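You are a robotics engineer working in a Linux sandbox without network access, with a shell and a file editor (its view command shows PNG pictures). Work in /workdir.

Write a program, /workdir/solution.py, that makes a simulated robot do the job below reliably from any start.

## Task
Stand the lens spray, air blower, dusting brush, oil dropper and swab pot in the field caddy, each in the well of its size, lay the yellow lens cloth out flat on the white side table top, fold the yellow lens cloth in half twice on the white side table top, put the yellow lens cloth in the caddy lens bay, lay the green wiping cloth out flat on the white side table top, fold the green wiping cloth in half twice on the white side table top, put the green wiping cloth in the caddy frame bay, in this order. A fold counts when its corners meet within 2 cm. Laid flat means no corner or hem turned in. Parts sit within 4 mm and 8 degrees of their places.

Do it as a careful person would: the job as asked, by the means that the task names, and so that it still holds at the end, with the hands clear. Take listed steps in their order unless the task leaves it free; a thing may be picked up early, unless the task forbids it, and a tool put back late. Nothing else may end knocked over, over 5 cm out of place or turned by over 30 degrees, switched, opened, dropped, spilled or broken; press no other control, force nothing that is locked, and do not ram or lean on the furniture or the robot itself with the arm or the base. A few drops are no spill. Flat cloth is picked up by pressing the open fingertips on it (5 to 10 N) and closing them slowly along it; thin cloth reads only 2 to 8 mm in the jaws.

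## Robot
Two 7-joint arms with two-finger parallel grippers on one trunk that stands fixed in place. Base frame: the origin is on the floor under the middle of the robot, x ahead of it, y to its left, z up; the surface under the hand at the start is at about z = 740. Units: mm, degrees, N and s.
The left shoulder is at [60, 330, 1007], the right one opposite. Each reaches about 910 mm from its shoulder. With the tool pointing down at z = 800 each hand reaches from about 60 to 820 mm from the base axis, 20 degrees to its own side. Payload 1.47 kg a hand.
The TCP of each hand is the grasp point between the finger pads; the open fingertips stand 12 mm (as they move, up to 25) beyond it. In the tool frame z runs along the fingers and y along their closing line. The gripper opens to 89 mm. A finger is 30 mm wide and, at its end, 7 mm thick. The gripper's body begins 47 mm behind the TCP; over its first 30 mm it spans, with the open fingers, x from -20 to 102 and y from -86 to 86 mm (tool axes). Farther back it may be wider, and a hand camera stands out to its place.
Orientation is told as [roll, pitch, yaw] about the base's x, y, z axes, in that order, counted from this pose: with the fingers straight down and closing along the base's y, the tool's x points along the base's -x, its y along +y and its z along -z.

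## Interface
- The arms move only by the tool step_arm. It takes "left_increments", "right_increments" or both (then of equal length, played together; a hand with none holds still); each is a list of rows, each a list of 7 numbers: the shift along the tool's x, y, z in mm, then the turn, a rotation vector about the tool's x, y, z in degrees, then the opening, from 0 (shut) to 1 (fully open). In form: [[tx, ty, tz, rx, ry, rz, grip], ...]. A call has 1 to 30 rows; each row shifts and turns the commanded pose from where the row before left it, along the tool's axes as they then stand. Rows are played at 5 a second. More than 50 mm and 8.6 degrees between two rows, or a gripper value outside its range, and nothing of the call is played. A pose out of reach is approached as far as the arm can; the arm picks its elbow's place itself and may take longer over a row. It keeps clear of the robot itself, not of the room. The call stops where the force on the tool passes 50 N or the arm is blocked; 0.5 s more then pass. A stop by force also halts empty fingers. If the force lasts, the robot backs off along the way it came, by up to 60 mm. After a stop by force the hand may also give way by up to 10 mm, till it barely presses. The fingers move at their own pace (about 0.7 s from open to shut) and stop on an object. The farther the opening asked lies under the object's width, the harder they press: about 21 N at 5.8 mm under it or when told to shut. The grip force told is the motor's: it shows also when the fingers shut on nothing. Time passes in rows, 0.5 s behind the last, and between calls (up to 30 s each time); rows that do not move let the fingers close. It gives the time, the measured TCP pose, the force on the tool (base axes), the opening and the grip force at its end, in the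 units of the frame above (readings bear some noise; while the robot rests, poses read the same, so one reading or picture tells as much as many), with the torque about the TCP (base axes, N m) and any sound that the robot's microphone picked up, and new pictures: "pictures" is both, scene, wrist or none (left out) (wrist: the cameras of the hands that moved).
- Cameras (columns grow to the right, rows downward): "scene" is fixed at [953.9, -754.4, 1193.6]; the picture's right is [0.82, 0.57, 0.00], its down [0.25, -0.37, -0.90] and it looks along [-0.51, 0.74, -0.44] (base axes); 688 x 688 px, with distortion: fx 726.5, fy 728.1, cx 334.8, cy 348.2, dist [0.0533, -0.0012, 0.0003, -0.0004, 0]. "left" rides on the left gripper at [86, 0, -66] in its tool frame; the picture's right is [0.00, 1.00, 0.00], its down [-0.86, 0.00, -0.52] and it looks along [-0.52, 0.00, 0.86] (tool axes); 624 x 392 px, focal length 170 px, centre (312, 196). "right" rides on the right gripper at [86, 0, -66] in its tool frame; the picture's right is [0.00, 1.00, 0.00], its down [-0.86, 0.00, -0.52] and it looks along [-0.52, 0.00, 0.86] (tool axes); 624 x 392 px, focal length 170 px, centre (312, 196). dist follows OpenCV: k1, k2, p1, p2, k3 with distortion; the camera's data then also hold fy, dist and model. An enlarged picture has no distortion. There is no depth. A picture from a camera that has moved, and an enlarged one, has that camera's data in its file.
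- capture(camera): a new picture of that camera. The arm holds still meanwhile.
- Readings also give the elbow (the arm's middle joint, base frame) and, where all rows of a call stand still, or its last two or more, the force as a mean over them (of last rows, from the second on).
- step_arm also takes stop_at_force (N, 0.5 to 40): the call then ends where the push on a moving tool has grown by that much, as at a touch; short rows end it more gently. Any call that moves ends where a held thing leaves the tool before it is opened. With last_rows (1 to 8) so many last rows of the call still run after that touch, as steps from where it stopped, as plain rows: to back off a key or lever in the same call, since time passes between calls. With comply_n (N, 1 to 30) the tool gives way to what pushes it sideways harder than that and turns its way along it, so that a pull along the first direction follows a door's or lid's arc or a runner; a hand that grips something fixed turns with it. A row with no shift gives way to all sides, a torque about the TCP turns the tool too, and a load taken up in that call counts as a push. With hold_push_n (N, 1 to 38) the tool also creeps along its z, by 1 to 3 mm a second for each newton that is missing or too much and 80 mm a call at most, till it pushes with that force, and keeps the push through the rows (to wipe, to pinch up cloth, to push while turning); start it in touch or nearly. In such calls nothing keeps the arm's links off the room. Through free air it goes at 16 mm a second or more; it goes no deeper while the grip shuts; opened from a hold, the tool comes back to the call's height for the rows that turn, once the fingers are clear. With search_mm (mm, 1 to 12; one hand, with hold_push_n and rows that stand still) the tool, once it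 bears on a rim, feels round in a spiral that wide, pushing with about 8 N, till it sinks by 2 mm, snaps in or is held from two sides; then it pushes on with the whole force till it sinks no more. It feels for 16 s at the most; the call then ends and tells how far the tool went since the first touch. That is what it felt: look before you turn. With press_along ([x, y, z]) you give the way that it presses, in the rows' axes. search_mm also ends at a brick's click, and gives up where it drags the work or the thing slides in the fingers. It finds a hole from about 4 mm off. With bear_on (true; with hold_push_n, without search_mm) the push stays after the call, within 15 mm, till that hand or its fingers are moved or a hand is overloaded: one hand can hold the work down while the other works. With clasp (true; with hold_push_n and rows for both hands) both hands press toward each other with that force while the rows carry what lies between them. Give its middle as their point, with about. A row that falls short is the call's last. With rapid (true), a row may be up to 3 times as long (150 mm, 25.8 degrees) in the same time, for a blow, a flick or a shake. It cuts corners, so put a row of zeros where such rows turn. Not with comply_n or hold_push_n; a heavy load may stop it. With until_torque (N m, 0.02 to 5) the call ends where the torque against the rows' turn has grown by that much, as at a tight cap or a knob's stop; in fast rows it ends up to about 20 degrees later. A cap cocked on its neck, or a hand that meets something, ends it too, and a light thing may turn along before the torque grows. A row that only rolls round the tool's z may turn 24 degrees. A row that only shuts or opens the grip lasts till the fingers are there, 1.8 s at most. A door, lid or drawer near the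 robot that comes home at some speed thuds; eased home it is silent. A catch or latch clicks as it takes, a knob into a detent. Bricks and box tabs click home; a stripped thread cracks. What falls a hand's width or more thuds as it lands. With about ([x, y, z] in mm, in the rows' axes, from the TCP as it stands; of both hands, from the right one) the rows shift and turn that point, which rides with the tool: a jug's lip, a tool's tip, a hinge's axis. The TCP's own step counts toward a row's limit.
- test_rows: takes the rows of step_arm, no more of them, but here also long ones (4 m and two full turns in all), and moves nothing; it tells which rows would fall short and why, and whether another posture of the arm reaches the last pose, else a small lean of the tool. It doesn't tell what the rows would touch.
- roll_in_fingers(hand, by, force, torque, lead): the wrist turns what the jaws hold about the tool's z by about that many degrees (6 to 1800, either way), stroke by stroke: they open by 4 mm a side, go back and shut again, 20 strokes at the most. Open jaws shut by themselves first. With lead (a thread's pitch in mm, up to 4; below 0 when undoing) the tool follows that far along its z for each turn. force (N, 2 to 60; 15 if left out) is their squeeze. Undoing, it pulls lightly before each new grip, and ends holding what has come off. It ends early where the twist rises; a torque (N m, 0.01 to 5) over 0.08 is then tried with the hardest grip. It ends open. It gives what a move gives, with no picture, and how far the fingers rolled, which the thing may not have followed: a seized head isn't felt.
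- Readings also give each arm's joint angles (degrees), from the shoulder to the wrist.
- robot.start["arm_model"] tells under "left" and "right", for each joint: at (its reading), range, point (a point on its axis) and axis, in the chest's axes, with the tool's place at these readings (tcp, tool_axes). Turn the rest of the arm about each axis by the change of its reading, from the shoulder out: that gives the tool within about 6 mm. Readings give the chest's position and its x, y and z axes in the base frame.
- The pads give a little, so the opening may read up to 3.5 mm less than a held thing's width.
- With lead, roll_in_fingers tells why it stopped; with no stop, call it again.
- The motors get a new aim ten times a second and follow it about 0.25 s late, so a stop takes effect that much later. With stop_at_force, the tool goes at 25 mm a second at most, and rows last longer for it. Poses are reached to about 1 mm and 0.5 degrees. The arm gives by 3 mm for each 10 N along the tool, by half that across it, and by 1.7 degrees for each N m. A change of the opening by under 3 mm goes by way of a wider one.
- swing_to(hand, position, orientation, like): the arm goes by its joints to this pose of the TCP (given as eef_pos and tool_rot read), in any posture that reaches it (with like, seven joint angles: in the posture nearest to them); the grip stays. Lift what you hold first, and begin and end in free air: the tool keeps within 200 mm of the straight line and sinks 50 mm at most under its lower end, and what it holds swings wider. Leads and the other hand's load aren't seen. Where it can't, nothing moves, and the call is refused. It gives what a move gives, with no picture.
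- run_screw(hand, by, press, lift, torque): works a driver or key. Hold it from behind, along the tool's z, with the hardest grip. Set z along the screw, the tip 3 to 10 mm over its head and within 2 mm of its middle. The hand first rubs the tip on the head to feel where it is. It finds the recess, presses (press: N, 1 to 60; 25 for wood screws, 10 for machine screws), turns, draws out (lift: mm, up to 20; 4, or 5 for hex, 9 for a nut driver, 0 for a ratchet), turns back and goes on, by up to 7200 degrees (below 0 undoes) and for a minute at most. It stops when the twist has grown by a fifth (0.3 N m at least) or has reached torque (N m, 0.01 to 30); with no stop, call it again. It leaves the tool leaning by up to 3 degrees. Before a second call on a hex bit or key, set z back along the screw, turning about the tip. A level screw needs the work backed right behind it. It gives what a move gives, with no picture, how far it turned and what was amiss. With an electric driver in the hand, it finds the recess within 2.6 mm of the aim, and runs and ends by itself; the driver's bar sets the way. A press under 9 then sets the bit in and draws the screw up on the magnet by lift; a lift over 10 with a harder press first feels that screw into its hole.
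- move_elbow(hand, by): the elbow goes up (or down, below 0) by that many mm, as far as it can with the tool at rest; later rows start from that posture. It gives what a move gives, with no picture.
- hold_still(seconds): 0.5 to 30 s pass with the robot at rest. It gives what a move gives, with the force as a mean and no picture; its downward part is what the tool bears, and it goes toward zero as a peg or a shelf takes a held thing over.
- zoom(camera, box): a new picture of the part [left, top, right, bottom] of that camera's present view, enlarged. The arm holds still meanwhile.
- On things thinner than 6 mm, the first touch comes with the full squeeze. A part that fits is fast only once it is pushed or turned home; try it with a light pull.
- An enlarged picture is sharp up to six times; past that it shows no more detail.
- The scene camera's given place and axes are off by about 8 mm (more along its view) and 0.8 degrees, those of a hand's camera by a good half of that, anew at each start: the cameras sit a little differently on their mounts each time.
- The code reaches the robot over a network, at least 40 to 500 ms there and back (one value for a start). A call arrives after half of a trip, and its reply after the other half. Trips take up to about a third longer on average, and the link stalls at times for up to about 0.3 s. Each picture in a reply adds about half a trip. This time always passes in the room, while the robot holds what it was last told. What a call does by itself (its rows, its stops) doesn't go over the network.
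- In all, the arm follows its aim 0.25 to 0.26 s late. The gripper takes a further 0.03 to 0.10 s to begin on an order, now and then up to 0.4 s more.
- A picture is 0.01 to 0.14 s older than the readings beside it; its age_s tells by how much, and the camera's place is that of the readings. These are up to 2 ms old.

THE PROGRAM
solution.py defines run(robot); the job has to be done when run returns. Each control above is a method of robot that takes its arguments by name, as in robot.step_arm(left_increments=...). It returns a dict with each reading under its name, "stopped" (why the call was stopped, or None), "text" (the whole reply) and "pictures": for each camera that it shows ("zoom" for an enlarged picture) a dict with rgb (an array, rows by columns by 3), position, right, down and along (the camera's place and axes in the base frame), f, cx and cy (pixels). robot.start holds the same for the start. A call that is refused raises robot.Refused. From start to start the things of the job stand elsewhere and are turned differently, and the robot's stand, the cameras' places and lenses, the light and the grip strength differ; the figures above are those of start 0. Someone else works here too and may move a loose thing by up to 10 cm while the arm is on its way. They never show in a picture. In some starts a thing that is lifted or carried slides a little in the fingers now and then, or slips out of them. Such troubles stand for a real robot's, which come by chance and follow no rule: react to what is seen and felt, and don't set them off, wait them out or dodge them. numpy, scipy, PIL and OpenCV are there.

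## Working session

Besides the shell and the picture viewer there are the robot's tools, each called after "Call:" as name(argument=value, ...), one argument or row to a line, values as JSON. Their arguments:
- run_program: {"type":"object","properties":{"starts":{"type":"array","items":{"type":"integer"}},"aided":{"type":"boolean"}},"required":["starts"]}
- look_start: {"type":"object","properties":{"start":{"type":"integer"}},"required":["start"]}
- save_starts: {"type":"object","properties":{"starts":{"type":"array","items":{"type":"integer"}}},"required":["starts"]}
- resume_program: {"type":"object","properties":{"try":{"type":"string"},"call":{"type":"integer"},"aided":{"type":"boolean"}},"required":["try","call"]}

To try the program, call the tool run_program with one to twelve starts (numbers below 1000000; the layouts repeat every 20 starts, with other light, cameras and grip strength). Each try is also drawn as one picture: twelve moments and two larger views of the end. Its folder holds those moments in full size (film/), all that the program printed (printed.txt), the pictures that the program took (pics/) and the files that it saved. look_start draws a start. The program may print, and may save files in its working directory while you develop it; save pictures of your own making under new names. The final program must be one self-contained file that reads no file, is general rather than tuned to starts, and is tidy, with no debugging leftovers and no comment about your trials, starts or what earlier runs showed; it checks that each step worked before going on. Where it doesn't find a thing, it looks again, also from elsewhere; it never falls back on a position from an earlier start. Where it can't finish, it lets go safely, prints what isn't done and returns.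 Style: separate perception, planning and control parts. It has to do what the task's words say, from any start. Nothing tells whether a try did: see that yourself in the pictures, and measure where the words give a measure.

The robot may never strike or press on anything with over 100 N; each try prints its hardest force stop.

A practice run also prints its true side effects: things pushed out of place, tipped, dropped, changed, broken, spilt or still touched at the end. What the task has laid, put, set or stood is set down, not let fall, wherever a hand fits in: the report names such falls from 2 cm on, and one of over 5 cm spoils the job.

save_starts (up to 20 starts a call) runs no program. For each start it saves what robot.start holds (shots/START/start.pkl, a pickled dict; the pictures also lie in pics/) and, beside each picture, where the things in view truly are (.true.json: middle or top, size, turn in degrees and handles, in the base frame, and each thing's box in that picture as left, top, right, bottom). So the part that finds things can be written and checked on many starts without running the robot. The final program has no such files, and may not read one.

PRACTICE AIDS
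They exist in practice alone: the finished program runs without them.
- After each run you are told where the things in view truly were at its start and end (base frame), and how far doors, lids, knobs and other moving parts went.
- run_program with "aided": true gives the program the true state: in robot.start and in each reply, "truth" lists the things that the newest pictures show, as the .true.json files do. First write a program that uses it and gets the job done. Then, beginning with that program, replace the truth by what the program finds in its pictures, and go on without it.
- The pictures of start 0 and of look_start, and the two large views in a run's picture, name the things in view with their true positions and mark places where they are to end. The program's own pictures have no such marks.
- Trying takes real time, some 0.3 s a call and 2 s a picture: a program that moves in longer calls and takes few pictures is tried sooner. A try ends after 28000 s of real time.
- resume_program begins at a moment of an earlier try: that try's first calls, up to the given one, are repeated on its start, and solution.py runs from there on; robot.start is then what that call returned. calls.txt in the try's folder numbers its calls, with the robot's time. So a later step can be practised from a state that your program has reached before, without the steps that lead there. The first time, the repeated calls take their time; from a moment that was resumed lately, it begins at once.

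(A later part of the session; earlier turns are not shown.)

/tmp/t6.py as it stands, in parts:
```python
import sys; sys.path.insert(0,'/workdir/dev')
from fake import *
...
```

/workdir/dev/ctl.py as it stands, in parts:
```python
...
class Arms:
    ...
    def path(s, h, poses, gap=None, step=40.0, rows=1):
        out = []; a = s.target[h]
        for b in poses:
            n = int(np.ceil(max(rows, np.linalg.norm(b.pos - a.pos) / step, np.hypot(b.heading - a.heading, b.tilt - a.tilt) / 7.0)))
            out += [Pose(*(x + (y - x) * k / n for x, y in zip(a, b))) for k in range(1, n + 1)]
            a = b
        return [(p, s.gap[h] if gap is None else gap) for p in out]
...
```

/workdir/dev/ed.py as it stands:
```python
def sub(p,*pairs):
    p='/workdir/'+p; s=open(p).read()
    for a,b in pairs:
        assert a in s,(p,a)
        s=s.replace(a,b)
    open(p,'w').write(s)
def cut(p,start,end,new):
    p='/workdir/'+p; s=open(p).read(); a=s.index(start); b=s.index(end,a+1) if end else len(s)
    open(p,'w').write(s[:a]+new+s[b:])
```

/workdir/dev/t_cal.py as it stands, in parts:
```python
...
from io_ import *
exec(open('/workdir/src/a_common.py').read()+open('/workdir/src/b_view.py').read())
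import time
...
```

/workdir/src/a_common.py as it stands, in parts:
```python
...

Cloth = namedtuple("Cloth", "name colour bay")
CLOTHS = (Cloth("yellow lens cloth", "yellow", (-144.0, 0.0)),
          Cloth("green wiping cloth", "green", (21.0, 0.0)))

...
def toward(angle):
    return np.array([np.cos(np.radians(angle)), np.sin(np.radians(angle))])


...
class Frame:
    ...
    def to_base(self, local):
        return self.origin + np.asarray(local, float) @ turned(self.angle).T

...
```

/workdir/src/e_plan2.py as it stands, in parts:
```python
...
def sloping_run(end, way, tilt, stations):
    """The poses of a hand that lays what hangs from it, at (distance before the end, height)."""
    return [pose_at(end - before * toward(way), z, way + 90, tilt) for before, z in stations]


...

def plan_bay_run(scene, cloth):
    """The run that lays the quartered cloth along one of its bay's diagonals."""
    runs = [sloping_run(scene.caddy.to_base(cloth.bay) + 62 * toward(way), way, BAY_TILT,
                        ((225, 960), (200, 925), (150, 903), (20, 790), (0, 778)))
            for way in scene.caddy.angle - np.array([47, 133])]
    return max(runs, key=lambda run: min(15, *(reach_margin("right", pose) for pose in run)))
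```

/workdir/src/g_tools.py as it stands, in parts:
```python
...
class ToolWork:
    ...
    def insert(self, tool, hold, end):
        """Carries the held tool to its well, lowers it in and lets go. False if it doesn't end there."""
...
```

```bash
cd /workdir; python3 /tmp/t6.py 4 | grep -v -E "SEEN|pinched|release" | awk '$1>48 && $1<70' | cut -c1-120 | uniq -f1;  python3 /tmp/t6.py 18 | grep -v -E "SEEN|pinched|release" | awk '$1>52 && $1<66 || $1>115' | cut -c1-120 | uniq -f1
```

```text
49 R [496. 176. 900.] [ 41.  45.  14.  64. -10.  72.  54.]  L [ 310.  360. 1100.] 183.0
50 R [496. 176. 772.] [ 41.  53.  13.  71. -12.  57.  55.]  L [ 310.  360. 1100.] 183.0
53 R [265. 176. 935.] [-20.  26.  81. 140. -25.  -2. -13.]  L [ 310.  360. 1100.] 183.0
54 R [490. 176. 774.] [ -5.  65.  53. 105. -34.   7. -39.]  L [ 310.  360. 1100.] 183.0
56 R [490. 176. 824.] [ -8.  60.  58. 107. -32.  11. -38.]  L [ 310.  360. 1100.] 183.0
57 R [ 360. -300. 1000.] [-133.   57.  150.  153.  -34.   69.   36.]  L [ 353.  176. 1030.] 172.0
57   untwist [-133.3    57.16  150.15  152.81  -33.8    69.02   35.66]
58 R [ 360. -300. 1000.] [  6. -49.   1. 155.  -1.  59.   7.]  L [ 353.  176. 1030.] 172.0
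58 STEP quarter True True
59 R [ 360. -300. 1000.] [  6. -49.   1. 155.  -1.  59.   7.]  L [ 310.  360. 1100.] 183.0
60 R [504. 186. 900.] [ 39.  50.  20.  56. -16.  76.  -7.]  L [ 310.  360. 1100.] 183.0
60   lean right 15.47851694674066 30.0 29.432294774851044
61 R [504. 186. 900.] [ 31.  54.  37.  55. -29.  79.  -2.]  L [ 310.  360. 1100.] 183.0
62 R [504. 186. 769.] [ 30.  61.  34.  64. -33.  64.   1.]  L [ 310.  360. 1100.] 183.0
63 R [487. 195. 769.] [ 31.  60.  34.  66. -33.  63.   3.]  L [ 310.  360. 1100.] 183.0
63   bay room 7.117505135027159
64 R [283.  42. 960.] [ 27. -29.  37. 156.  15.  15.  10.]  L [ 310.  360. 1100.] 183.0
65 R [ 436. -122.  778.] [ 50.  22. -38. 155. -48. -38.  25.]  L [ 310.  360. 1100.] 183.0
67 R [ 436. -122.  828.] [ 47.   8. -38. 155. -63. -25.  35.]  L [ 310.  360. 1100.] 183.0
68 R [321. -77. 950.] [  43.    4.    7.  115. -190.  -55.  236.]  L [ 310.  360. 1100.] 183.0
68   untwist [  43.37    3.7     7.43  114.87 -189.98  -55.49  235.98]
69 R [321. -77. 950.] [ 43. -25.   4. 146.  -7.  52.  51.]  L [ 310.  360. 1100.] 183.0
69 STEP put_in_bay True True
69   lean left 34.63514318413179 53.72773815482675 53.698238131461785
53 R [541.  77. 772.] [ 25.  46.  20.  85. -18.  52.  51.]  L [ 310.  360. 1100.] 221.0
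55 R [360.  77. 935.] [-51.  30. 100. 144.  18.   9. -65.]  L [ 310.  360. 1100.] 221.0
56 R [585.  77. 774.] [-12.  60.  50. 100.   5.  18. -80.]  L [ 310.  360. 1100.] 221.0
58 R [585.  77. 824.] [-14.  54.  53. 102.   6.  22. -78.]  L [ 310.  360. 1100.] 221.0
59 R [ 360. -300. 1000.] [-151.   51.  162.  154.  -20.   62.   23.]  L [ 448.   77. 1030.] 222.0
59   untwist [-150.86   51.35  162.29  154.21  -20.25   62.32   23.48]
60 R [ 360. -300. 1000.] [  6. -49.   1. 155.  -1.  59.   7.]  L [ 448.   77. 1030.] 222.0
60 STEP quarter True True
61 R [ 360. -300. 1000.] [  6. -49.   1. 155.  -1.  59.   7.]  L [ 310.  360. 1100.] 222.0
62 R [599.  87. 900.] [ 31.  49.  13.  56. -10.  75. -21.]  L [ 310.  360. 1100.] 222.0
62   lean right 10.299333968318308 30.0 28.694023871138253
63 R [599.  87. 900.] [ 20.  53.  36.  55. -29.  79. -14.]  L [ 310.  360. 1100.] 222.0
64 R [599.  87. 769.] [ 19.  61.  33.  64. -32.  64. -11.]  L [ 310.  360. 1100.] 222.0
65 R [582.  96. 769.] [ 19.  59.  33.  67. -32.  62.  -9.]  L [ 310.  360. 1100.] 222.0
65   bay room 7.117505135027159
116 R [541.  77. 900.] [ 24.  37.  22.  79. -14.  67.  48.]  L [ 310.  360. 1100.] 219.0
117 R [541.  77. 772.] [ 25.  46.  20.  85. -18.  52.  51.]  L [ 310.  360. 1100.] 219.0
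120 R [360.  77. 935.] [-51.  30. 100. 144.  18.   9. -65.]  L [ 310.  360. 1100.] 219.0
121 R [585.  77. 774.] [-12.  60.  50. 100.   5.  18. -80.]  L [ 310.  360. 1100.] 219.0
123 R [585.  77. 824.] [-14.  54.  53. 102.   6.  22. -78.]  L [ 310.  360. 1100.] 219.0
124 R [ 360. -300. 1000.] [-151.   51.  162.  154.  -20.   62.   23.]  L [ 448.   77. 1030.] 221.0
124   untwist [-150.86   51.35  162.29  154.21  -20.25   62.32   23.48]
125 R [ 360. -300. 1000.] [  6. -49.   1. 155.  -1.  59.   7.]  L [ 448.   77. 1030.] 221.0
125 STEP quarter True True
126 R [ 360. -300. 1000.] [  6. -49.   1. 155.  -1.  59.   7.]  L [ 310.  360. 1100.] 221.0
127 R [599.  87. 900.] [ 31.  49.  13.  56. -10.  75. -21.]  L [ 310.  360. 1100.] 221.0
127   lean right 10.29933396831819 30.0 28.69402387113812
128 R [599.  87. 900.] [ 20.  53.  36.  55. -29.  79. -14.]  L [ 310.  360. 1100.] 221.0
129 R [599.  87. 769.] [ 19.  61.  33.  64. -32.  64. -11.]  L [ 310.  360. 1100.] 221.0
130 R [582.  96. 769.] [ 19.  59.  33.  67. -32.  62.  -9.]  L [ 310.  360. 1100.] 221.0
130   bay room 7.117505135027159
131 R [498. -57. 960.] [-89.  14. 118. 141. -15.  12.  -3.]  L [ 310.  360. 1100.] 221.0
132 R [ 651. -221.  778.] [-37.  43.  42. 121. -18.   1. -34.]  L [ 310.  360. 1100.] 221.0
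134 R [ 651. -221.  828.] [-43.  38.  49. 122. -16.   6. -33.]  L [ 310.  360. 1100.] 221.0
135 R [ 536. -176.  950.] [-44.   1.  63. 122.  -5.  48.  22.]  L [ 310.  360. 1100.] 221.0
135 STEP put_in_bay True True
```

```bash
cd /workdir; cat > /tmp/e2.py <<'E'
import sys; sys.path.insert(0,'/workdir/dev')
from ed import *
sub('src/a_common.py',('''Cloth = namedtuple("Cloth", "name colour bay")
CLOTHS = (Cloth("yellow lens cloth", "yellow", (-144.0, 0.0)),
          Cloth("green wiping cloth", "green", (21.0, 0.0)))''','''# bay: its middle in the caddy; way: the bay's diagonal along which the hand has room to lay it.
Cloth = namedtuple("Cloth", "name colour bay way")
CLOTHS = (Cloth("yellow lens cloth", "yellow", (-144.0, 0.0), -133.0),
          Cloth("green wiping cloth", "green", (21.0, 0.0), -47.0))'''))
cut('src/e_plan2.py','def plan_bay_run',None,'''def plan_bay_run(scene, cloth):
    """The run that lays the quartered cloth along the diagonal of its bay."""
    way = scene.caddy.angle + cloth.way
    return sloping_run(scene.caddy.to_base(cloth.bay) + 62 * toward(way), way, BAY_TILT,
                       ((225, 960), (200, 925), (150, 903), (20, 790), (0, 778)))
''')
E
python3 /tmp/e2.py; python3 /tmp/t6.py
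```

```text
0 [610.  98.] calls 131 max elbow y 235 j6 0 0 [] []
1 [660.  98.] calls 130 max elbow y 244 j6 0 0 [] []
4 [560. 198.] calls 134 max elbow y 242 j6 -9 0 [] []
5 [560.  98.] calls 130 max elbow y 235 j6 -5 0 [] []
6 [560. 148.] calls 134 max elbow y 235 j6 -7 0 [] []
8 [510.  99.] calls 135 max elbow y 225 j6 -11 0 [] []
10 [510. 148.] calls 135 max elbow y 235 j6 -3 0 [] []
14 [610. 148.] calls 129 max elbow y 236 j6 -3 0 [] []
18 [610.  99.] calls 134 max elbow y 232 j6 0 1 [(58, 'right', array([516., -39., 955.]), array([-67.,   1.,  97., 131.,  44.,  25., -69.]))] [(58, 'right', array([516., -39., 955.]), array([-67.,   1.,  97., 131.,  44.,  25., -69.]))]
```

Call:
run_program(
  starts=[100,101,102,104,105,106,108,110,112,114,115,118],
  aided=true,
)

```text
start 100: the program ran to its end; ended at 476 s after 226 calls; force stops 0; side effects: none; picture: runs/022_start100/film.png
truly, at the start (base frame, mm): dusting brush middle [456.0, 71.0, 785.0], turned 96.0 degrees; lens spray middle [407.0, -5.0, 790.0], turned -105.0 degrees; oil dropper middle [397.0, 150.0, 772.0], turned -116.0 degrees; air blower middle [592.0, 2.0, 799.0], turned -49.0 degrees; swab pot middle [536.0, 107.0, 780.0], turned -38.0 degrees; yellow lens cloth middle [467.0, 313.0, 755.0], its own corners [[390.0, 346.0, 741.0], [441.0, 320.0, 741.0], [547.0, 216.0, 741.0], [405.0, 313.0, 760.0]], 27% lying open; white side table top top [610.0, 98.0, 740.0], turned -90.0 degrees; caddy lens bay top [444.0, -177.0, 744.0], turned -90.0 degrees; green wiping cloth middle [615.0, 322.0, 757.0], its own corners [[648.0, 371.0, 741.0], [671.0, 303.0, 742.0], [655.0, 305.0, 780.0], [521.0, 347.0, 741.0]], 26% lying open; caddy frame bay top [609.0, -177.0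, 744.0], turned -90.0 degrees; field caddy middle [588.0, -177.0, 757.0], turned -90.0 degrees; green key cap middle [383.0, -365.0, 775.0], turned -90.0 degrees; stub aerial middle [545.0, -349.0, 795.0], turned -90.0 degrees; round cell middle [433.0, -415.0, 781.0], turned -90.0 degrees; red key cap middle [383.0, -415.0, 775.0], turned -90.0 degrees; stub aerial middle [545.0, -393.0, 795.0], turned -90.0 degrees
truly, at the end (base frame, mm): dusting brush middle [716.0, -119.0, 789.0], turned 55.0 degrees; lens spray middle [717.0, -180.0, 793.0], turned -136.0 degrees; oil dropper middle [716.0, -238.0, 776.0], turned -163.0 degrees; air blower middle [780.0, -137.0, 803.0], turned -66.0 degrees; swab pot middle [780.0, -222.0, 784.0], turned -86.0 degrees; yellow lens cloth middle [466.0, -198.0, 751.0], its own corners [[524.0, -149.0, 776.0], [525.0, -155.0, 773.0], [511.0, -129.0, 745.0], [502.0, -123.0, 749.0]], 27% lying open; white side table top top [610.0, 98.0, 740.0], turned -90.0 degrees; caddy lens bay top [444.0, -179.0, 744.0], turned -90.0 degrees; green wiping cloth middle [487.0, 202.0, 747.0], its own corners [[653.0, 247.0, 741.0], [427.0, 238.0, 746.0], [320.0, 209.0, 741.0], [510.0, 215.0, 741.0]], 40% lying open; caddy frame bay top [609.0, -179.0, 744.0], turned -90.0 degrees; green key cap middle [383.0, -365.0, 775.0], turned -90.0 degrees; red key cap middle [383.0, -415.0, 775.0], turned -90.0 degrees; round cell middle [433.0, -415.0, 781.0], turned -90.0 degrees; round cell middle [485.0, -415.0, 781.0], turned -90.0 degrees; stub aerial middle [545.0, -349.0, 795.0], turned -90.0 degrees; menu knob middle [383.0, -467.0, 778.0], turned -90.0 degrees
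truly, parts that move: bench scale tare button slides from 0 (shut) to 2 (open) mm: -0 at the start, -0 to -0 on the way, -0 at the end; servo tester switch turns from -22 (shut) to 22 (open) degrees: -22 at the start, -22 to -22 on the way, -22 at the end
eft hand): the arm was blocked (forearm on something outside); the commanded pose is now the measured one
  [225] > the left forearm leant on something, up to 17 N
[226 t476 r765] SEEN green 24723 [113.8,335.6] [56.6,64.5,8.9,22.6] open 0.4 top 764.0 [[653,247,741],[427,238,746],[320,209,741],[510,215,741]]
[226 t476 r765] TROUBLE the green wiping cloth could not be laid flat
[226 t476 r765] END

start 101: the program ran to its end; ended at 561 s after 230 calls; force stops 0; side effects: none; picture: runs/022_start101/film.png
truly, at the start (base frame, mm): dusting brush middle [451.0, 97.0, 785.0], turned 59.0 degrees; lens spray middle [601.0, 62.0, 790.0], turned 105.0 degrees; oil dropper middle [577.0, 140.0, 772.0], turned -123.0 degrees; air blower middle [456.0, 20.0, 799.0], turned -97.0 degrees; swab pot middle [531.0, 72.0, 780.0], turned 120.0 degrees; yellow lens cloth middle [517.0, 313.0, 755.0], its own corners [[440.0, 346.0, 741.0], [491.0, 320.0, 741.0], [597.0, 216.0, 741.0], [455.0, 313.0, 760.0]], 27% lying open; white side table top top [660.0, 98.0, 740.0], turned -90.0 degrees; caddy lens bay top [494.0, -177.0, 744.0], turned -90.0 degrees; green wiping cloth middle [665.0, 322.0, 757.0], its own corners [[698.0, 371.0, 741.0], [721.0, 303.0, 742.0], [705.0, 305.0, 780.0], [571.0, 347.0, 741.0]], 26% lying open; caddy frame bay top [659.0, -177.0, 744.0], turned -90.0 degrees; field caddy middle [638.0, -177.0, 757.0], turned -90.0 degrees; stub aerial middle [595.0, -349.0, 795.0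], turned -90.0 degrees; stub aerial middle [595.0, -393.0, 795.0], turned -90.0 degrees; green key cap middle [433.0, -365.0, 775.0], turned -90.0 degrees; round cell middle [535.0, -415.0, 781.0], turned -90.0 degrees; round cell middle [483.0, -415.0, 781.0], turned -90.0 degrees
truly, at the end (base frame, mm): dusting brush middle [765.0, -116.0, 789.0], turned 1.0 degrees; lens spray middle [767.0, -177.0, 793.0], turned 121.0 degrees; oil dropper middle [765.0, -237.0, 776.0], turned -173.0 degrees; air blower middle [830.0, -133.0, 803.0], turned -124.0 degrees; swab pot middle [831.0, -219.0, 784.0], turned 72.0 degrees; yellow lens cloth middle [507.0, -193.0, 748.0], its own corners [[554.0, -123.0, 747.0], [572.0, -138.0, 745.0], [565.0, -134.0, 746.0], [569.0, -132.0, 747.0]], 27% lying open; white side table top top [660.0, 98.0, 740.0], turned -90.0 degrees; caddy lens bay top [494.0, -177.0, 744.0], turned -90.0 degrees; green wiping cloth middle [585.0, 61.0, 743.0], its own corners [[461.0, -69.0, 744.0], [682.0, -5.0, 743.0], [709.0, 184.0, 743.0], [507.0, 132.0, 754.0]], 91% lying open; caddy frame bay top [659.0, -177.0, 744.0], turned -90.0 degrees; green key cap middle [433.0, -365.0, 775.0], turned -90.0 degrees; red key cap middle [433.0, -415.0, 775.0], turned -90.0 degrees; round cell middle [483.0, -415.0, 781.0], turned -90.0 degrees; menu knob middle [433.0, -467.0, 778.0], turned -90.0 degrees; round cell middle [535.0, -415.0, 781.0], turned -90.0 degrees; cell holder middle [515.0, -415.0, 771.0], turned -90.0 degrees
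truly, parts that move: bench scale tare button slides from 0 (shut) to 2 (open) mm: -0 at the start, -0 to -0 on the way, -0 at the end; servo tester switch turns from -22 (shut) to 22 (open) degrees: -22 at the start, -22 to -22 on the way, -22 at the end
-81.01 [1.0,0.0]
[225 t552 r894]   release ((2.90 [699.4,152.2,768.4]) (2.60 [701.1,-1.0,771.5]))
[228 t559 r901]   untwist [22.5,-49.8,-12.3,154.5,-14.6,60.7,19.0]
[230 t560 r902] SEEN green 58951 [255.0,256.0] [5.4,43.8,5.7,38.9] open 0.91 top 764.0 [[461,-69,744],[682,-5,743],[709,184,743],[507,132,754]]
[230 t560 r902] TROUBLE the green wiping cloth could not be laid flat
[230 t560 r902] END

start 102: the program ran to its end; ended at 548 s after 241 calls; force stops 0; side effects: none; picture: runs/022_start102/film.png
truly, at the start (base frame, mm): dusting brush middle [517.0, 192.0, 785.0], turned 102.0 degrees; lens spray middle [575.0, -49.0, 790.0], turned 116.0 degrees; oil dropper middle [390.0, 39.0, 772.0], turned -101.0 degrees; air blower middle [649.0, 73.0, 799.0], turned -11.0 degrees; swab pot middle [495.0, 6.0, 780.0], turned 53.0 degrees; yellow lens cloth middle [517.0, 313.0, 755.0], its own corners [[440.0, 346.0, 741.0], [491.0, 320.0, 741.0], [597.0, 216.0, 741.0], [455.0, 313.0, 760.0]], 27% lying open; white side table top top [660.0, 98.0, 740.0], turned -90.0 degrees; caddy lens bay top [494.0, -177.0, 744.0], turned -90.0 degrees; green wiping cloth middle [665.0, 322.0, 757.0], its own corners [[698.0, 371.0, 741.0], [721.0, 303.0, 742.0], [705.0, 305.0, 780.0], [571.0, 347.0, 741.0]], 26% lying open; caddy frame bay top [659.0, -177.0, 744.0], turned -90.0 degrees; field caddy middle [638.0, -177.0, 757.0], turned -90.0 degrees; green key cap middle [433.0, -365.0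, 775.0], turned -90.0 degrees; stub aerial middle [595.0, -349.0, 795.0], turned -90.0 degrees; stub aerial middle [595.0, -393.0, 795.0], turned -90.0 degrees; round cell middle [483.0, -415.0, 781.0], turned -90.0 degrees; red key cap middle [433.0, -415.0, 775.0], turned -90.0 degrees
truly, at the end (base frame, mm): dusting brush middle [766.0, -116.0, 789.0], turned 54.0 degrees; lens spray middle [765.0, -177.0, 793.0], turned 54.0 degrees; oil dropper middle [765.0, -238.0, 776.0], turned -142.0 degrees; air blower middle [830.0, -133.0, 803.0], turned -31.0 degrees; swab pot middle [830.0, -219.0, 784.0], turned 8.0 degrees; yellow lens cloth middle [575.0, 158.0, 747.0], its own corners [[598.0, 211.0, 751.0], [571.0, 236.0, 741.0], [475.0, 206.0, 741.0], [474.0, 118.0, 748.0]], 32% lying open; white side table top top [660.0, 98.0, 740.0], turned -90.0 degrees; caddy lens bay top [494.0, -177.0, 744.0], turned -90.0 degrees; green wiping cloth middle [619.0, 60.0, 746.0], its own corners [[712.0, 207.0, 742.0], [494.0, 144.0, 744.0], [524.0, -85.0, 741.0], [737.0, -24.0, 751.0]], 92% lying open; caddy frame bay top [659.0, -177.0, 744.0], turned -90.0 degrees; green key cap middle [433.0, -365.0, 775.0], turned -90.0 degrees; red key cap middle [433.0, -415.0, 775.0], turned -90.0 degrees; round cell middle [483.0, -415.0, 781.0], turned -90.0 degrees; menu knob middle [433.0, -467.0, 778.0], turned -90.0 degrees; round cell middle [535.0, -415.0, 781.0], turned -90.0 degrees; cell holder middle [515.0, -415.0, 771.0], turned -90.0 degrees
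truly, parts that move: bench scale tare button slides from 0 (shut) to 2 (open) mm: -0 at the start, -0 to -0 on the way, -0 at the end; servo tester switch turns from -22 (shut) to 22 (open) degrees: -22 at the start, -22 to -22 on the way, -22 at the end
34 t540 r917]   lean left 25.04 47.38 46.24
  [235] > left hand out of reach, approached as far as the arm can: row 1
[236 t544 r919]   lean left 19.07 45.42 44.70
[239 t548 r922] SEEN green 60462 [248.6,255.2] [22.9,7.2,16.9,7.4] open 0.92 top 767.0 [[712,207,742],[494,144,744],[524,-85,741],[737,-24,751]]
[239 t548 r922] TROUBLE the green wiping cloth could not be laid flat
[239 t548 r922] END

start 104: the program ran to its end; ended at 523 s after 248 calls; force stops 0; side effects: none; picture: runs/022_start104/film.png
truly, at the start (base frame, mm): dusting brush middle [413.0, 228.0, 785.0], turned 14.0 degrees; lens spray middle [291.0, 83.0, 790.0], turned -128.0 degrees; oil dropper middle [365.0, 228.0, 772.0], turned 165.0 degrees; air blower middle [426.0, 86.0, 799.0], turned -48.0 degrees; swab pot middle [584.0, 158.0, 780.0], turned 41.0 degrees; yellow lens cloth middle [417.0, 413.0, 755.0], its own corners [[340.0, 447.0, 741.0], [391.0, 420.0, 741.0], [497.0, 316.0, 741.0], [355.0, 414.0, 760.0]], 27% lying open; white side table top top [560.0, 198.0, 740.0], turned -90.0 degrees; caddy lens bay top [394.0, -77.0, 744.0], turned -90.0 degrees; green wiping cloth middle [564.0, 423.0, 757.0], its own corners [[598.0, 471.0, 741.0], [621.0, 403.0, 742.0], [605.0, 406.0, 780.0], [471.0, 448.0, 741.0]], 26% lying open; caddy frame bay top [559.0, -77.0, 744.0], turned -90.0 degrees; field caddy middle [538.0, -77.0, 757.0], turned -90.0 degrees; stub aerial middle [495.0, -249.0, 795.0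], turned -90.0 degrees; stub aerial middle [495.0, -293.0, 795.0], turned -90.0 degrees; green key cap middle [333.0, -265.0, 775.0], turned -90.0 degrees; round cell middle [435.0, -315.0, 781.0], turned -90.0 degrees; round cell middle [383.0, -315.0, 781.0], turned -90.0 degrees
truly, at the end (base frame, mm): dusting brush middle [666.0, -17.0, 789.0], turned 4.0 degrees; lens spray middle [665.0, -76.0, 793.0], turned -177.0 degrees; oil dropper middle [665.0, -138.0, 776.0], turned 121.0 degrees; air blower middle [730.0, -34.0, 803.0], turned -83.0 degrees; swab pot middle [730.0, -120.0, 784.0], turned -4.0 degrees; yellow lens cloth middle [560.0, -68.0, 753.0], its own corners [[588.0, 10.0, 767.0], [511.0, -38.0, 744.0], [471.0, -115.0, 815.0], [577.0, 12.0, 785.0]], 32% lying open; white side table top top [560.0, 198.0, 740.0], turned -90.0 degrees; caddy lens bay top [394.0, -77.0, 744.0], turned -90.0 degrees; green wiping cloth middle [570.0, -71.0, 757.0], its own corners [[498.0, -27.0, 755.0], [510.0, -19.0, 752.0], [512.0, -8.0, 754.0], [513.0, -6.0, 756.0]], 26% lying open; caddy frame bay top [559.0, -77.0, 744.0], turned -90.0 degrees; field caddy middle [538.0, -77.0, 757.0], turned -90.0 degrees; stub aerial middle [495.0, -249.0, 795.0], turned -90.0 degrees; stub aerial middle [495.0, -293.0, 795.0], turned -90.0 degrees; round cell middle [435.0, -315.0, 781.0], turned -90.0 degrees; green key cap middle [333.0, -265.0, 775.0], turned -90.0 degrees; stub aerial middle [495.0, -337.0, 795.0], turned -90.0 degrees
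truly, parts that move: bench scale tare button slides from 0 (shut) to 2 (open) mm: -0 at the start, -0 to -0 on the way, -0 at the end; servo tester switch turns from -22 (shut) to 22 (open) degrees: -22 at the start, -22 to -22 on the way, -22 at the end
rue
[237 t502 r872]   lean right 15.35 30.00 29.11
[240 t509 r885]   pinched ((7.20 [478.7,198.2,770.4]))
[240 t509 r885]   bay room 7.12
[242 t516 r915]   release ((4.10 [600.8,-118.8,781.0]))
[246 t522 r927] SEEN green 18691 [142.0,143.6] [14.7,10.0,7.6,3.4] open 0.26 top 782.0 [[498,-27,755],[510,-19,752],[512,-8,754],[513,-6,756]]
[246 t522 r927] STEP put_in_bay True True
[246 t522 r927] END

start 105: the program ran to its end; ended at 526 s after 238 calls; force stops 0; side effects: none; picture: runs/022_start105/film.png
truly, at the start (base frame, mm): dusting brush middle [407.0, 149.0, 785.0], turned 146.0 degrees; lens spray middle [452.0, 12.0, 790.0], turned 65.0 degrees; oil dropper middle [306.0, -47.0, 772.0], turned -72.0 degrees; air blower middle [540.0, 40.0, 799.0], turned -49.0 degrees; swab pot middle [361.0, 44.0, 780.0], turned 62.0 degrees; yellow lens cloth middle [417.0, 313.0, 755.0], its own corners [[340.0, 347.0, 741.0], [391.0, 320.0, 741.0], [497.0, 216.0, 741.0], [355.0, 313.0, 760.0]], 27% lying open; white side table top top [560.0, 98.0, 740.0], turned -90.0 degrees; caddy lens bay top [394.0, -177.0, 744.0], turned -90.0 degrees; green wiping cloth middle [565.0, 322.0, 757.0], its own corners [[598.0, 371.0, 741.0], [621.0, 303.0, 742.0], [605.0, 305.0, 780.0], [471.0, 347.0, 741.0]], 26% lying open; caddy frame bay top [559.0, -177.0, 744.0], turned -90.0 degrees; field caddy middle [538.0, -177.0, 757.0], turned -90.0 degrees; stub aerial middle [495.0, -349.0, 795.0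], turned -90.0 degrees; stub aerial middle [495.0, -393.0, 795.0], turned -90.0 degrees; green key cap middle [333.0, -365.0, 775.0], turned -90.0 degrees; round cell middle [435.0, -415.0, 781.0], turned -90.0 degrees; round cell middle [383.0, -415.0, 781.0], turned -90.0 degrees
truly, at the end (base frame, mm): dusting brush middle [666.0, -118.0, 789.0], turned 90.0 degrees; lens spray middle [667.0, -177.0, 793.0], turned 74.0 degrees; oil dropper middle [666.0, -238.0, 776.0], turned -137.0 degrees; air blower middle [730.0, -134.0, 803.0], turned -71.0 degrees; swab pot middle [730.0, -220.0, 784.0], turned 6.0 degrees; yellow lens cloth middle [447.0, 56.0, 742.0], its own corners [[570.0, 158.0, 747.0], [355.0, 48.0, 747.0], [327.0, -64.0, 741.0], [573.0, -38.0, 741.0]], 71% lying open; white side table top top [560.0, 98.0, 740.0], turned -90.0 degrees; caddy lens bay top [394.0, -177.0, 744.0], turned -90.0 degrees; green wiping cloth middle [425.0, 83.0, 745.0], its own corners [[301.0, -44.0, 741.0], [549.0, -26.0, 742.0], [543.0, 217.0, 741.0], [294.0, 194.0, 741.0]], 95% lying open; caddy frame bay top [559.0, -177.0, 744.0], turned -90.0 degrees; green key cap middle [333.0, -365.0, 775.0], turned -90.0 degrees; round cell middle [383.0, -415.0, 781.0], turned -90.0 degrees; stub aerial middle [495.0, -349.0, 795.0], turned -90.0 degrees; red key cap middle [333.0, -415.0, 775.0], turned -90.0 degrees; round cell middle [435.0, -415.0, 781.0], turned -90.0 degrees; stub aerial middle [495.0, -393.0, 795.0], turned -90.0 degrees
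truly, parts that move: bench scale tare button slides from 0 (shut) to 2 (open) mm: -0 at the start, -0 to -0 on the way, -0 at the end; servo tester switch turns from -22 (shut) to 22 (open) degrees: -22 at the start, -22 to -22 on the way, -22 at the end
he commanded pose is now the measured one
  [234] > the left forearm leant on something, up to 34 N
[234 t520 r894]   not pinched ([1.7,-0.3,81.5] [0.7,-1.5,77.9])
[236 t525 r898] SEEN green 61668 [252.0,260.0] [15.1,5.7,12.2,8.5] open 0.95 top 754.0 [[301,-44,741],[549,-26,742],[543,217,741],[294,194,741]]
[236 t525 r898] TROUBLE the green wiping cloth could not be laid flat
[236 t525 r898] END

start 106: the program ran to its end; ended at 587 s after 264 calls; force stops 0; side effects: none; picture: runs/022_start106/film.png
truly, at the start (base frame, mm): dusting brush middle [458.0, 131.0, 785.0], turned 6.0 degrees; lens spray middle [373.0, 95.0, 790.0], turned -11.0 degrees; oil dropper middle [407.0, 168.0, 772.0], turned 25.0 degrees; air blower middle [540.0, 118.0, 799.0], turned -167.0 degrees; swab pot middle [463.0, 38.0, 780.0], turned 129.0 degrees; yellow lens cloth middle [418.0, 363.0, 755.0], its own corners [[340.0, 397.0, 741.0], [391.0, 370.0, 741.0], [497.0, 266.0, 741.0], [355.0, 363.0, 760.0]], 27% lying open; white side table top top [560.0, 148.0, 740.0], turned -90.0 degrees; caddy lens bay top [394.0, -127.0, 744.0], turned -90.0 degrees; green wiping cloth middle [565.0, 372.0, 757.0], its own corners [[598.0, 421.0, 741.0], [621.0, 353.0, 742.0], [605.0, 355.0, 780.0], [471.0, 397.0, 741.0]], 26% lying open; caddy frame bay top [559.0, -127.0, 744.0], turned -90.0 degrees; field caddy middle [538.0, -127.0, 757.0], turned -90.0 degrees; stub aerial middle [495.0, -299.0,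 795.0], turned -90.0 degrees; stub aerial middle [495.0, -343.0, 795.0], turned -90.0 degrees; green key cap middle [333.0, -315.0, 775.0], turned -90.0 degrees; round cell middle [435.0, -365.0, 781.0], turned -90.0 degrees
truly, at the end (base frame, mm): dusting brush middle [665.0, -67.0, 789.0], turned -87.0 degrees; lens spray middle [666.0, -128.0, 793.0], turned -51.0 degrees; oil dropper middle [667.0, -188.0, 776.0], turned -16.0 degrees; air blower middle [729.0, -85.0, 803.0], turned -173.0 degrees; swab pot middle [731.0, -171.0, 784.0], turned 80.0 degrees; yellow lens cloth middle [651.0, 32.0, 750.0], its own corners [[570.0, 12.0, 741.0], [662.0, 189.0, 741.0], [553.0, -26.0, 747.0], [625.0, -25.0, 756.0]], 36% lying open; white side table top top [560.0, 148.0, 740.0], turned -90.0 degrees; caddy lens bay top [394.0, -127.0, 744.0], turned -90.0 degrees; green wiping cloth middle [490.0, 121.0, 742.0], its own corners [[614.0, 245.0, 741.0], [367.0, 241.0, 741.0], [366.0, -8.0, 744.0], [606.0, 21.0, 743.0]], 96% lying open; caddy frame bay top [559.0, -127.0, 744.0], turned -90.0 degrees; green key cap middle [333.0, -315.0, 775.0], turned -90.0 degrees; round cell middle [383.0, -365.0, 781.0], turned -90.0 degrees; red key cap middle [333.0, -365.0, 775.0], turned -90.0 degrees; round cell middle [435.0, -365.0, 781.0], turned -90.0 degrees; stub aerial middle [495.0, -299.0, 795.0], turned -90.0 degrees; stub aerial middle [495.0, -343.0, 795.0], turned -90.0 degrees
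truly, parts that move: servo tester switch turns from -22 (shut) to 22 (open) degrees: -22 at the start, -22 to -22 on the way, -22 at the end
4]   span 176.12 178.50 0.85 [1.0,0.0]
[259 t578 r963]   release ((2.30 [605.3,214.0,769.6]) (2.40 [606.7,33.5,769.5]))
[261 t581 r969]   lean left 34.66 44.23 43.62
[264 t586 r974] SEEN green 61998 [254.0,258.3] [10.2,3.4,22.7,8.8] open 0.96 top 756.0 [[614,245,741],[367,241,741],[366,-8,744],[606,21,743]]
[264 t586 r974] TROUBLE the green wiping cloth could not be laid flat
[264 t586 r974] END

start 108: the program ran to its end; ended at 528 s after 257 calls; force stops 0; side effects: none; picture: runs/022_start108/film.png
truly, at the start (base frame, mm): dusting brush middle [279.0, -22.0, 785.0], turned -9.0 degrees; lens spray middle [399.0, 25.0, 790.0], turned -123.0 degrees; oil dropper middle [564.0, 3.0, 772.0], turned 16.0 degrees; air blower middle [466.0, -20.0, 799.0], turned 77.0 degrees; swab pot middle [322.0, 143.0, 780.0], turned 116.0 degrees; yellow lens cloth middle [367.0, 313.0, 755.0], its own corners [[290.0, 347.0, 741.0], [341.0, 320.0, 741.0], [447.0, 216.0, 741.0], [305.0, 313.0, 760.0]], 27% lying open; white side table top top [510.0, 98.0, 740.0], turned -90.0 degrees; caddy lens bay top [344.0, -177.0, 744.0], turned -90.0 degrees; green wiping cloth middle [515.0, 322.0, 757.0], its own corners [[548.0, 371.0, 741.0], [571.0, 303.0, 742.0], [555.0, 305.0, 780.0], [421.0, 347.0, 741.0]], 26% lying open; caddy frame bay top [509.0, -177.0, 744.0], turned -90.0 degrees; field caddy middle [488.0, -177.0, 757.0], turned -90.0 degrees; stub aerial middle [445.0, -349.0, 795.0], turned -90.0 degrees; stub aerial middle [445.0, -393.0, 795.0], turned -90.0 degrees; green key cap middle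 [283.0, -365.0, 775.0], turned -90.0 degrees; bench scale middle [595.0, -385.0, 769.0], turned -90.0 degrees; round cell middle [385.0, -415.0, 781.0], turned -90.0 degrees
truly, at the end (base frame, mm): dusting brush middle [615.0, -117.0, 789.0], turned -32.0 degrees; lens spray middle [615.0, -177.0, 793.0], turned -153.0 degrees; oil dropper middle [615.0, -237.0, 776.0], turned -8.0 degrees; air blower middle [680.0, -133.0, 803.0], turned 58.0 degrees; swab pot middle [681.0, -221.0, 784.0], turned 49.0 degrees; yellow lens cloth middle [427.0, 182.0, 747.0], its own corners [[582.0, 167.0, 743.0], [384.0, 230.0, 756.0], [379.0, 113.0, 741.0], [471.0, 201.0, 741.0]], 39% lying open; white side table top top [510.0, 98.0, 740.0], turned -90.0 degrees; caddy lens bay top [344.0, -177.0, 744.0], turned -90.0 degrees; green wiping cloth middle [493.0, 77.0, 745.0], its own corners [[612.0, 203.0, 741.0], [365.0, 196.0, 757.0], [371.0, -53.0, 741.0], [624.0, -40.0, 741.0]], 95% lying open; caddy frame bay top [509.0, -177.0, 744.0], turned -90.0 degrees; stub aerial middle [445.0, -349.0, 795.0], turned -90.0 degrees; stub aerial middle [445.0, -393.0, 795.0], turned -90.0 degrees; green key cap middle [283.0, -365.0, 775.0], turned -90.0 degrees; round cell middle [385.0, -415.0, 781.0], turned -90.0 degrees; round cell middle [333.0, -415.0, 781.0], turned -90.0 degrees; stub aerial middle [445.0, -437.0, 795.0], turned -90.0 degrees
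truly, parts that move: bench scale tare button slides from 0 (shut) to 2 (open) mm: -0 at the start, -0 to -0 on the way, -0 at the end; servo tester switch turns from -22 (shut) to 22 (open) degrees: -22 at the start, -22 to -22 on the way, -22 at the end
) (2.40 [334.9,-33.5,766.4]))
[252 t518 r949]   span 180.62 179.30 89.24 [1.0,0.0]
[253 t522 r960]   release ((2.20 [604.5,166.5,769.2]) (2.40 [605.7,-12.6,770.5]))
[257 t528 r968] SEEN green 62582 [255.3,259.1] [3.1,8.8,8.4,10.2] open 0.95 top 763.0 [[612,203,741],[365,196,757],[371,-53,741],[624,-40,741]]
[257 t528 r968] TROUBLE the green wiping cloth could not be laid flat
[257 t528 r968] END

start 110: the program ran to its end; ended at 472 s after 230 calls; force stops 0; side effects: none; picture: runs/022_start110/film.png
truly, at the start (base frame, mm): dusting brush middle [457.0, 147.0, 785.0], turned 90.0 degrees; lens spray middle [321.0, 61.0, 790.0], turned 78.0 degrees; oil dropper middle [476.0, 104.0, 772.0], turned 117.0 degrees; air blower middle [485.0, 39.0, 799.0], turned 68.0 degrees; swab pot middle [537.0, 178.0, 780.0], turned -178.0 degrees; yellow lens cloth middle [368.0, 363.0, 755.0], its own corners [[290.0, 397.0, 741.0], [341.0, 370.0, 741.0], [447.0, 266.0, 741.0], [305.0, 363.0, 760.0]], 27% lying open; white side table top top [510.0, 148.0, 740.0], turned -90.0 degrees; caddy lens bay top [344.0, -127.0, 744.0], turned -90.0 degrees; green wiping cloth middle [515.0, 372.0, 757.0], its own corners [[548.0, 421.0, 741.0], [571.0, 353.0, 742.0], [555.0, 355.0, 780.0], [421.0, 397.0, 741.0]], 26% lying open; caddy frame bay top [509.0, -127.0, 744.0], turned -90.0 degrees; field caddy middle [488.0, -127.0, 757.0], turned -90.0 degrees; stub aerial middle [445.0, -299.0,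 795.0], turned -90.0 degrees; stub aerial middle [445.0, -343.0, 795.0], turned -90.0 degrees; green key cap middle [283.0, -315.0, 775.0], turned -90.0 degrees; round cell middle [385.0, -365.0, 781.0], turned -90.0 degrees; round cell middle [333.0, -365.0, 781.0], turned -90.0 degrees
truly, at the end (base frame, mm): dusting brush middle [616.0, -66.0, 789.0], turned 106.0 degrees; lens spray middle [616.0, -128.0, 793.0], turned 37.0 degrees; oil dropper middle [615.0, -188.0, 776.0], turned 85.0 degrees; air blower middle [680.0, -84.0, 803.0], turned 44.0 degrees; swab pot middle [680.0, -170.0, 784.0], turned 129.0 degrees; yellow lens cloth middle [528.0, 36.0, 750.0], its own corners [[471.0, 83.0, 751.0], [434.0, -29.0, 748.0], [459.0, 64.0, 743.0], [577.0, 10.0, 741.0]], 27% lying open; white side table top top [510.0, 148.0, 740.0], turned -90.0 degrees; caddy lens bay top [344.0, -127.0, 744.0], turned -90.0 degrees; green wiping cloth middle [490.0, 124.0, 748.0], its own corners [[610.0, 252.0, 741.0], [421.0, 185.0, 749.0], [369.0, 17.0, 741.0], [613.0, 8.0, 747.0]], 87% lying open; caddy frame bay top [509.0, -127.0, 744.0], turned -90.0 degrees; stub aerial middle [445.0, -299.0, 795.0], turned -90.0 degrees; stub aerial middle [445.0, -343.0, 795.0], turned -90.0 degrees; round cell middle [333.0, -365.0, 781.0], turned -90.0 degrees; round cell middle [385.0, -365.0, 781.0], turned -90.0 degrees; green key cap middle [283.0, -315.0, 775.0], turned -90.0 degrees; stub aerial middle [445.0, -387.0, 795.0], turned -90.0 degrees
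truly, parts that move: bench scale tare button slides from 0 (shut) to 2 (open) mm: -0 at the start, -0 to -0 on the way, -0 at the end; servo tester switch turns from -22 (shut) to 22 (open) degrees: -22 at the start, -22 to -22 on the way, -22 at the end
(3.30 [432.4,211.5,766.9]) (0.00 [389.6,40.0,765.9]))
[223 t467 r853]   not pinched ([-3.0,-11.4,42.6] [2.7,11.6,41.0])
[223 t467 r853]   lean left 44.62 31.92 32.30
[226 t472 r857] SEEN green 57407 [251.5,254.6] [45.5,30.7,12.8,3.5] open 0.87 top 772.0 [[610,252,741],[421,185,749],[369,17,741],[613,8,747]]
[226 t472 r857] TROUBLE the green wiping cloth could not be laid flat
[226 t472 r857] END

start 112: the program ran to its end; ended at 597 s after 259 calls; force stops 0; side effects: none; picture: runs/022_start112/film.png
truly, at the start (base frame, mm): dusting brush middle [408.0, 126.0, 785.0], turned 91.0 degrees; lens spray middle [570.0, 47.0, 790.0], turned 129.0 degrees; oil dropper middle [364.0, 80.0, 772.0], turned 70.0 degrees; air blower middle [384.0, -5.0, 799.0], turned -133.0 degrees; swab pot middle [551.0, 190.0, 780.0], turned 13.0 degrees; yellow lens cloth middle [417.0, 313.0, 755.0], its own corners [[340.0, 347.0, 741.0], [391.0, 320.0, 741.0], [497.0, 216.0, 741.0], [355.0, 313.0, 760.0]], 27% lying open; white side table top top [560.0, 98.0, 740.0], turned -90.0 degrees; caddy lens bay top [394.0, -177.0, 744.0], turned -90.0 degrees; green wiping cloth middle [565.0, 322.0, 757.0], its own corners [[598.0, 371.0, 741.0], [621.0, 303.0, 742.0], [605.0, 305.0, 780.0], [471.0, 347.0, 741.0]], 26% lying open; caddy frame bay top [559.0, -177.0, 744.0], turned -90.0 degrees; field caddy middle [538.0, -177.0, 757.0], turned -90.0 degrees; stub aerial middle [495.0, -349.0, 795.0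], turned -90.0 degrees; green key cap middle [333.0, -365.0, 775.0], turned -90.0 degrees
truly, at the end (base frame, mm): dusting brush middle [665.0, -117.0, 789.0], turned 32.0 degrees; lens spray middle [665.0, -177.0, 793.0], turned 107.0 degrees; oil dropper middle [665.0, -237.0, 776.0], turned 25.0 degrees; air blower middle [731.0, -134.0, 803.0], turned -161.0 degrees; swab pot middle [730.0, -219.0, 784.0], turned -40.0 degrees; yellow lens cloth middle [498.0, -11.0, 745.0], its own corners [[385.0, 11.0, 741.0], [566.0, 19.0, 741.0], [615.0, -86.0, 741.0], [407.0, -9.0, 741.0]], 38% lying open; white side table top top [560.0, 98.0, 740.0], turned -90.0 degrees; caddy lens bay top [394.0, -177.0, 744.0], turned -90.0 degrees; green wiping cloth middle [465.0, -38.0, 762.0], its own corners [[457.0, -67.0, 741.0], [605.0, -64.0, 743.0], [463.0, -46.0, 767.0], [300.0, -34.0, 741.0]], 49% lying open; caddy frame bay top [559.0, -177.0, 744.0], turned -90.0 degrees; green key cap middle [333.0, -365.0, 775.0], turned -90.0 degrees; round cell middle [383.0, -415.0, 781.0], turned -90.0 degrees; stub aerial middle [495.0, -349.0, 795.0], turned -90.0 degrees; red key cap middle [333.0, -415.0, 775.0], turned -90.0 degrees; round cell middle [435.0, -415.0, 781.0], turned -90.0 degrees; stub aerial middle [495.0, -393.0, 795.0], turned -90.0 degrees
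truly, parts that move: servo tester switch turns from -22 (shut) to 22 (open) degrees: -22 at the start, -22 to -22 on the way, -22 at the end
71]   release ((0.20 [604.1,222.9,769.8]) (2.40 [605.2,-42.9,769.8]))
[252 t587 r978]   lean left 34.33 44.42 43.28
[255 t592 r981]   lean left 55.94 38.94 39.92
[258 t596 r985] SEEN green 32768 [166.9,302.6] [38.0,98.5,16.9,51.9] open 0.49 top 809.0 [[457,-67,741],[605,-64,743],[463,-46,767],[300,-34,741]]
[258 t596 r985] TROUBLE the green wiping cloth could not be laid flat
[258 t596 r985] END

start 114: the program ran to its end; ended at 478 s after 237 calls; force stops 0; side effects: none; picture: runs/022_start114/film.png
truly, at the start (base frame, mm): dusting brush middle [412.0, 277.0, 785.0], turned -132.0 degrees; lens spray middle [607.0, 50.0, 790.0], turned -17.0 degrees; oil dropper middle [474.0, 16.0, 772.0], turned -139.0 degrees; air blower middle [550.0, 159.0, 799.0], turned -164.0 degrees; swab pot middle [492.0, 81.0, 780.0], turned 159.0 degrees; yellow lens cloth middle [467.0, 363.0, 755.0], its own corners [[390.0, 397.0, 741.0], [441.0, 370.0, 741.0], [547.0, 266.0, 741.0], [405.0, 364.0, 760.0]], 27% lying open; white side table top top [610.0, 148.0, 740.0], turned -90.0 degrees; caddy lens bay top [444.0, -127.0, 744.0], turned -90.0 degrees; green wiping cloth middle [614.0, 373.0, 757.0], its own corners [[648.0, 421.0, 741.0], [671.0, 353.0, 742.0], [655.0, 356.0, 780.0], [521.0, 398.0, 741.0]], 26% lying open; caddy frame bay top [609.0, -127.0, 744.0], turned -90.0 degrees; field caddy middle [588.0, -127.0, 757.0], turned -90.0 degrees; stub aerial middle [545.0, -299.0, 795.0], turned -90.0 degrees; green key cap middle [383.0, -315.0, 775.0], turned -90.0 degrees; stub aerial middle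 [545.0, -343.0, 795.0], turned -90.0 degrees; round cell middle [485.0, -365.0, 781.0], turned -90.0 degrees; round cell middle [433.0, -365.0, 781.0], turned -90.0 degrees
truly, at the end (base frame, mm): dusting brush middle [716.0, -68.0, 789.0], turned 170.0 degrees; lens spray middle [717.0, -128.0, 793.0], turned -39.0 degrees; oil dropper middle [716.0, -187.0, 776.0], turned -176.0 degrees; air blower middle [780.0, -85.0, 803.0], turned 165.0 degrees; swab pot middle [780.0, -171.0, 784.0], turned 113.0 degrees; yellow lens cloth middle [390.0, 65.0, 749.0], its own corners [[376.0, 114.0, 741.0], [423.0, -36.0, 740.0], [477.0, 178.0, 741.0], [392.0, 14.0, 759.0]], 37% lying open; white side table top top [610.0, 148.0, 740.0], turned -90.0 degrees; caddy lens bay top [444.0, -127.0, 744.0], turned -90.0 degrees; green wiping cloth middle [546.0, 126.0, 744.0], its own corners [[425.0, 8.0, 743.0], [639.0, 28.0, 741.0], [674.0, 247.0, 747.0], [432.0, 228.0, 747.0]], 89% lying open; caddy frame bay top [609.0, -127.0, 744.0], turned -90.0 degrees; green key cap middle [383.0, -315.0, 775.0], turned -90.0 degrees; red key cap middle [383.0, -365.0, 775.0], turned -90.0 degrees; round cell middle [433.0, -365.0, 781.0], turned -90.0 degrees; menu knob middle [383.0, -417.0, 778.0], turned -90.0 degrees; round cell middle [485.0, -365.0, 781.0], turned -90.0 degrees; cell holder middle [465.0, -365.0, 771.0], turned -90.0 degrees
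truly, parts that move: bench scale tare button slides from 0 (shut) to 2 (open) mm: -0 at the start, -0 to -0 on the way, -0 at the end; servo tester switch turns from -22 (shut) to 22 (open) degrees: -22 at the start, -22 to -22 on the way, -22 at the end
38.2,36.7,766.5]))
[233 t471 r806]   release ((2.40 [443.1,212.2,766.4]) (0.00 [438.2,36.7,766.5]))
[235 t474 r815]   not pinched ([-1.0,-10.7,41.9] [1.1,11.9,40.3])
[237 t478 r818] SEEN green 57773 [244.7,254.0] [11.9,26.5,1.2,22.2] open 0.89 top 763.0 [[425,8,743],[639,28,741],[674,247,747],[432,228,747]]
[237 t478 r818] TROUBLE the green wiping cloth could not be laid flat
[237 t478 r818] END

start 115: the program ran to its end; ended at 505 s after 273 calls; force stops 1, the hardest at 63 N; side effects: pressed on wallx- with the arm or base; picture: runs/022_start115/film.png
truly, at the start (base frame, mm): dusting brush middle [611.0, 57.0, 785.0], turned -136.0 degrees; lens spray middle [406.0, 125.0, 790.0], turned 36.0 degrees; oil dropper middle [377.0, 57.0, 772.0], turned 60.0 degrees; air blower middle [231.0, 172.0, 799.0], turned 30.0 degrees; swab pot middle [484.0, 82.0, 780.0], turned 10.0 degrees; yellow lens cloth middle [368.0, 363.0, 755.0], its own corners [[290.0, 397.0, 741.0], [341.0, 370.0, 741.0], [447.0, 266.0, 741.0], [305.0, 363.0, 760.0]], 27% lying open; white side table top top [510.0, 148.0, 740.0], turned -90.0 degrees; caddy lens bay top [344.0, -127.0, 744.0], turned -90.0 degrees; green wiping cloth middle [515.0, 372.0, 757.0], its own corners [[548.0, 421.0, 741.0], [571.0, 353.0, 742.0], [555.0, 355.0, 780.0], [421.0, 397.0, 741.0]], 26% lying open; caddy frame bay top [509.0, -127.0, 744.0], turned -90.0 degrees; field caddy middle [488.0, -127.0, 757.0], turned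 -90.0 degrees; stub aerial middle [445.0, -299.0, 795.0], turned -90.0 degrees; bench scale middle [595.0, -335.0, 769.0], turned -90.0 degrees; stub aerial middle [445.0, -343.0, 795.0], turned -90.0 degrees; bench scale tare button middle [516.0, -384.0, 779.0], slid to -0.0 (shut 0.0, open 2.0); stub aerial middle [445.0, -387.0, 795.0], turned -90.0 degrees
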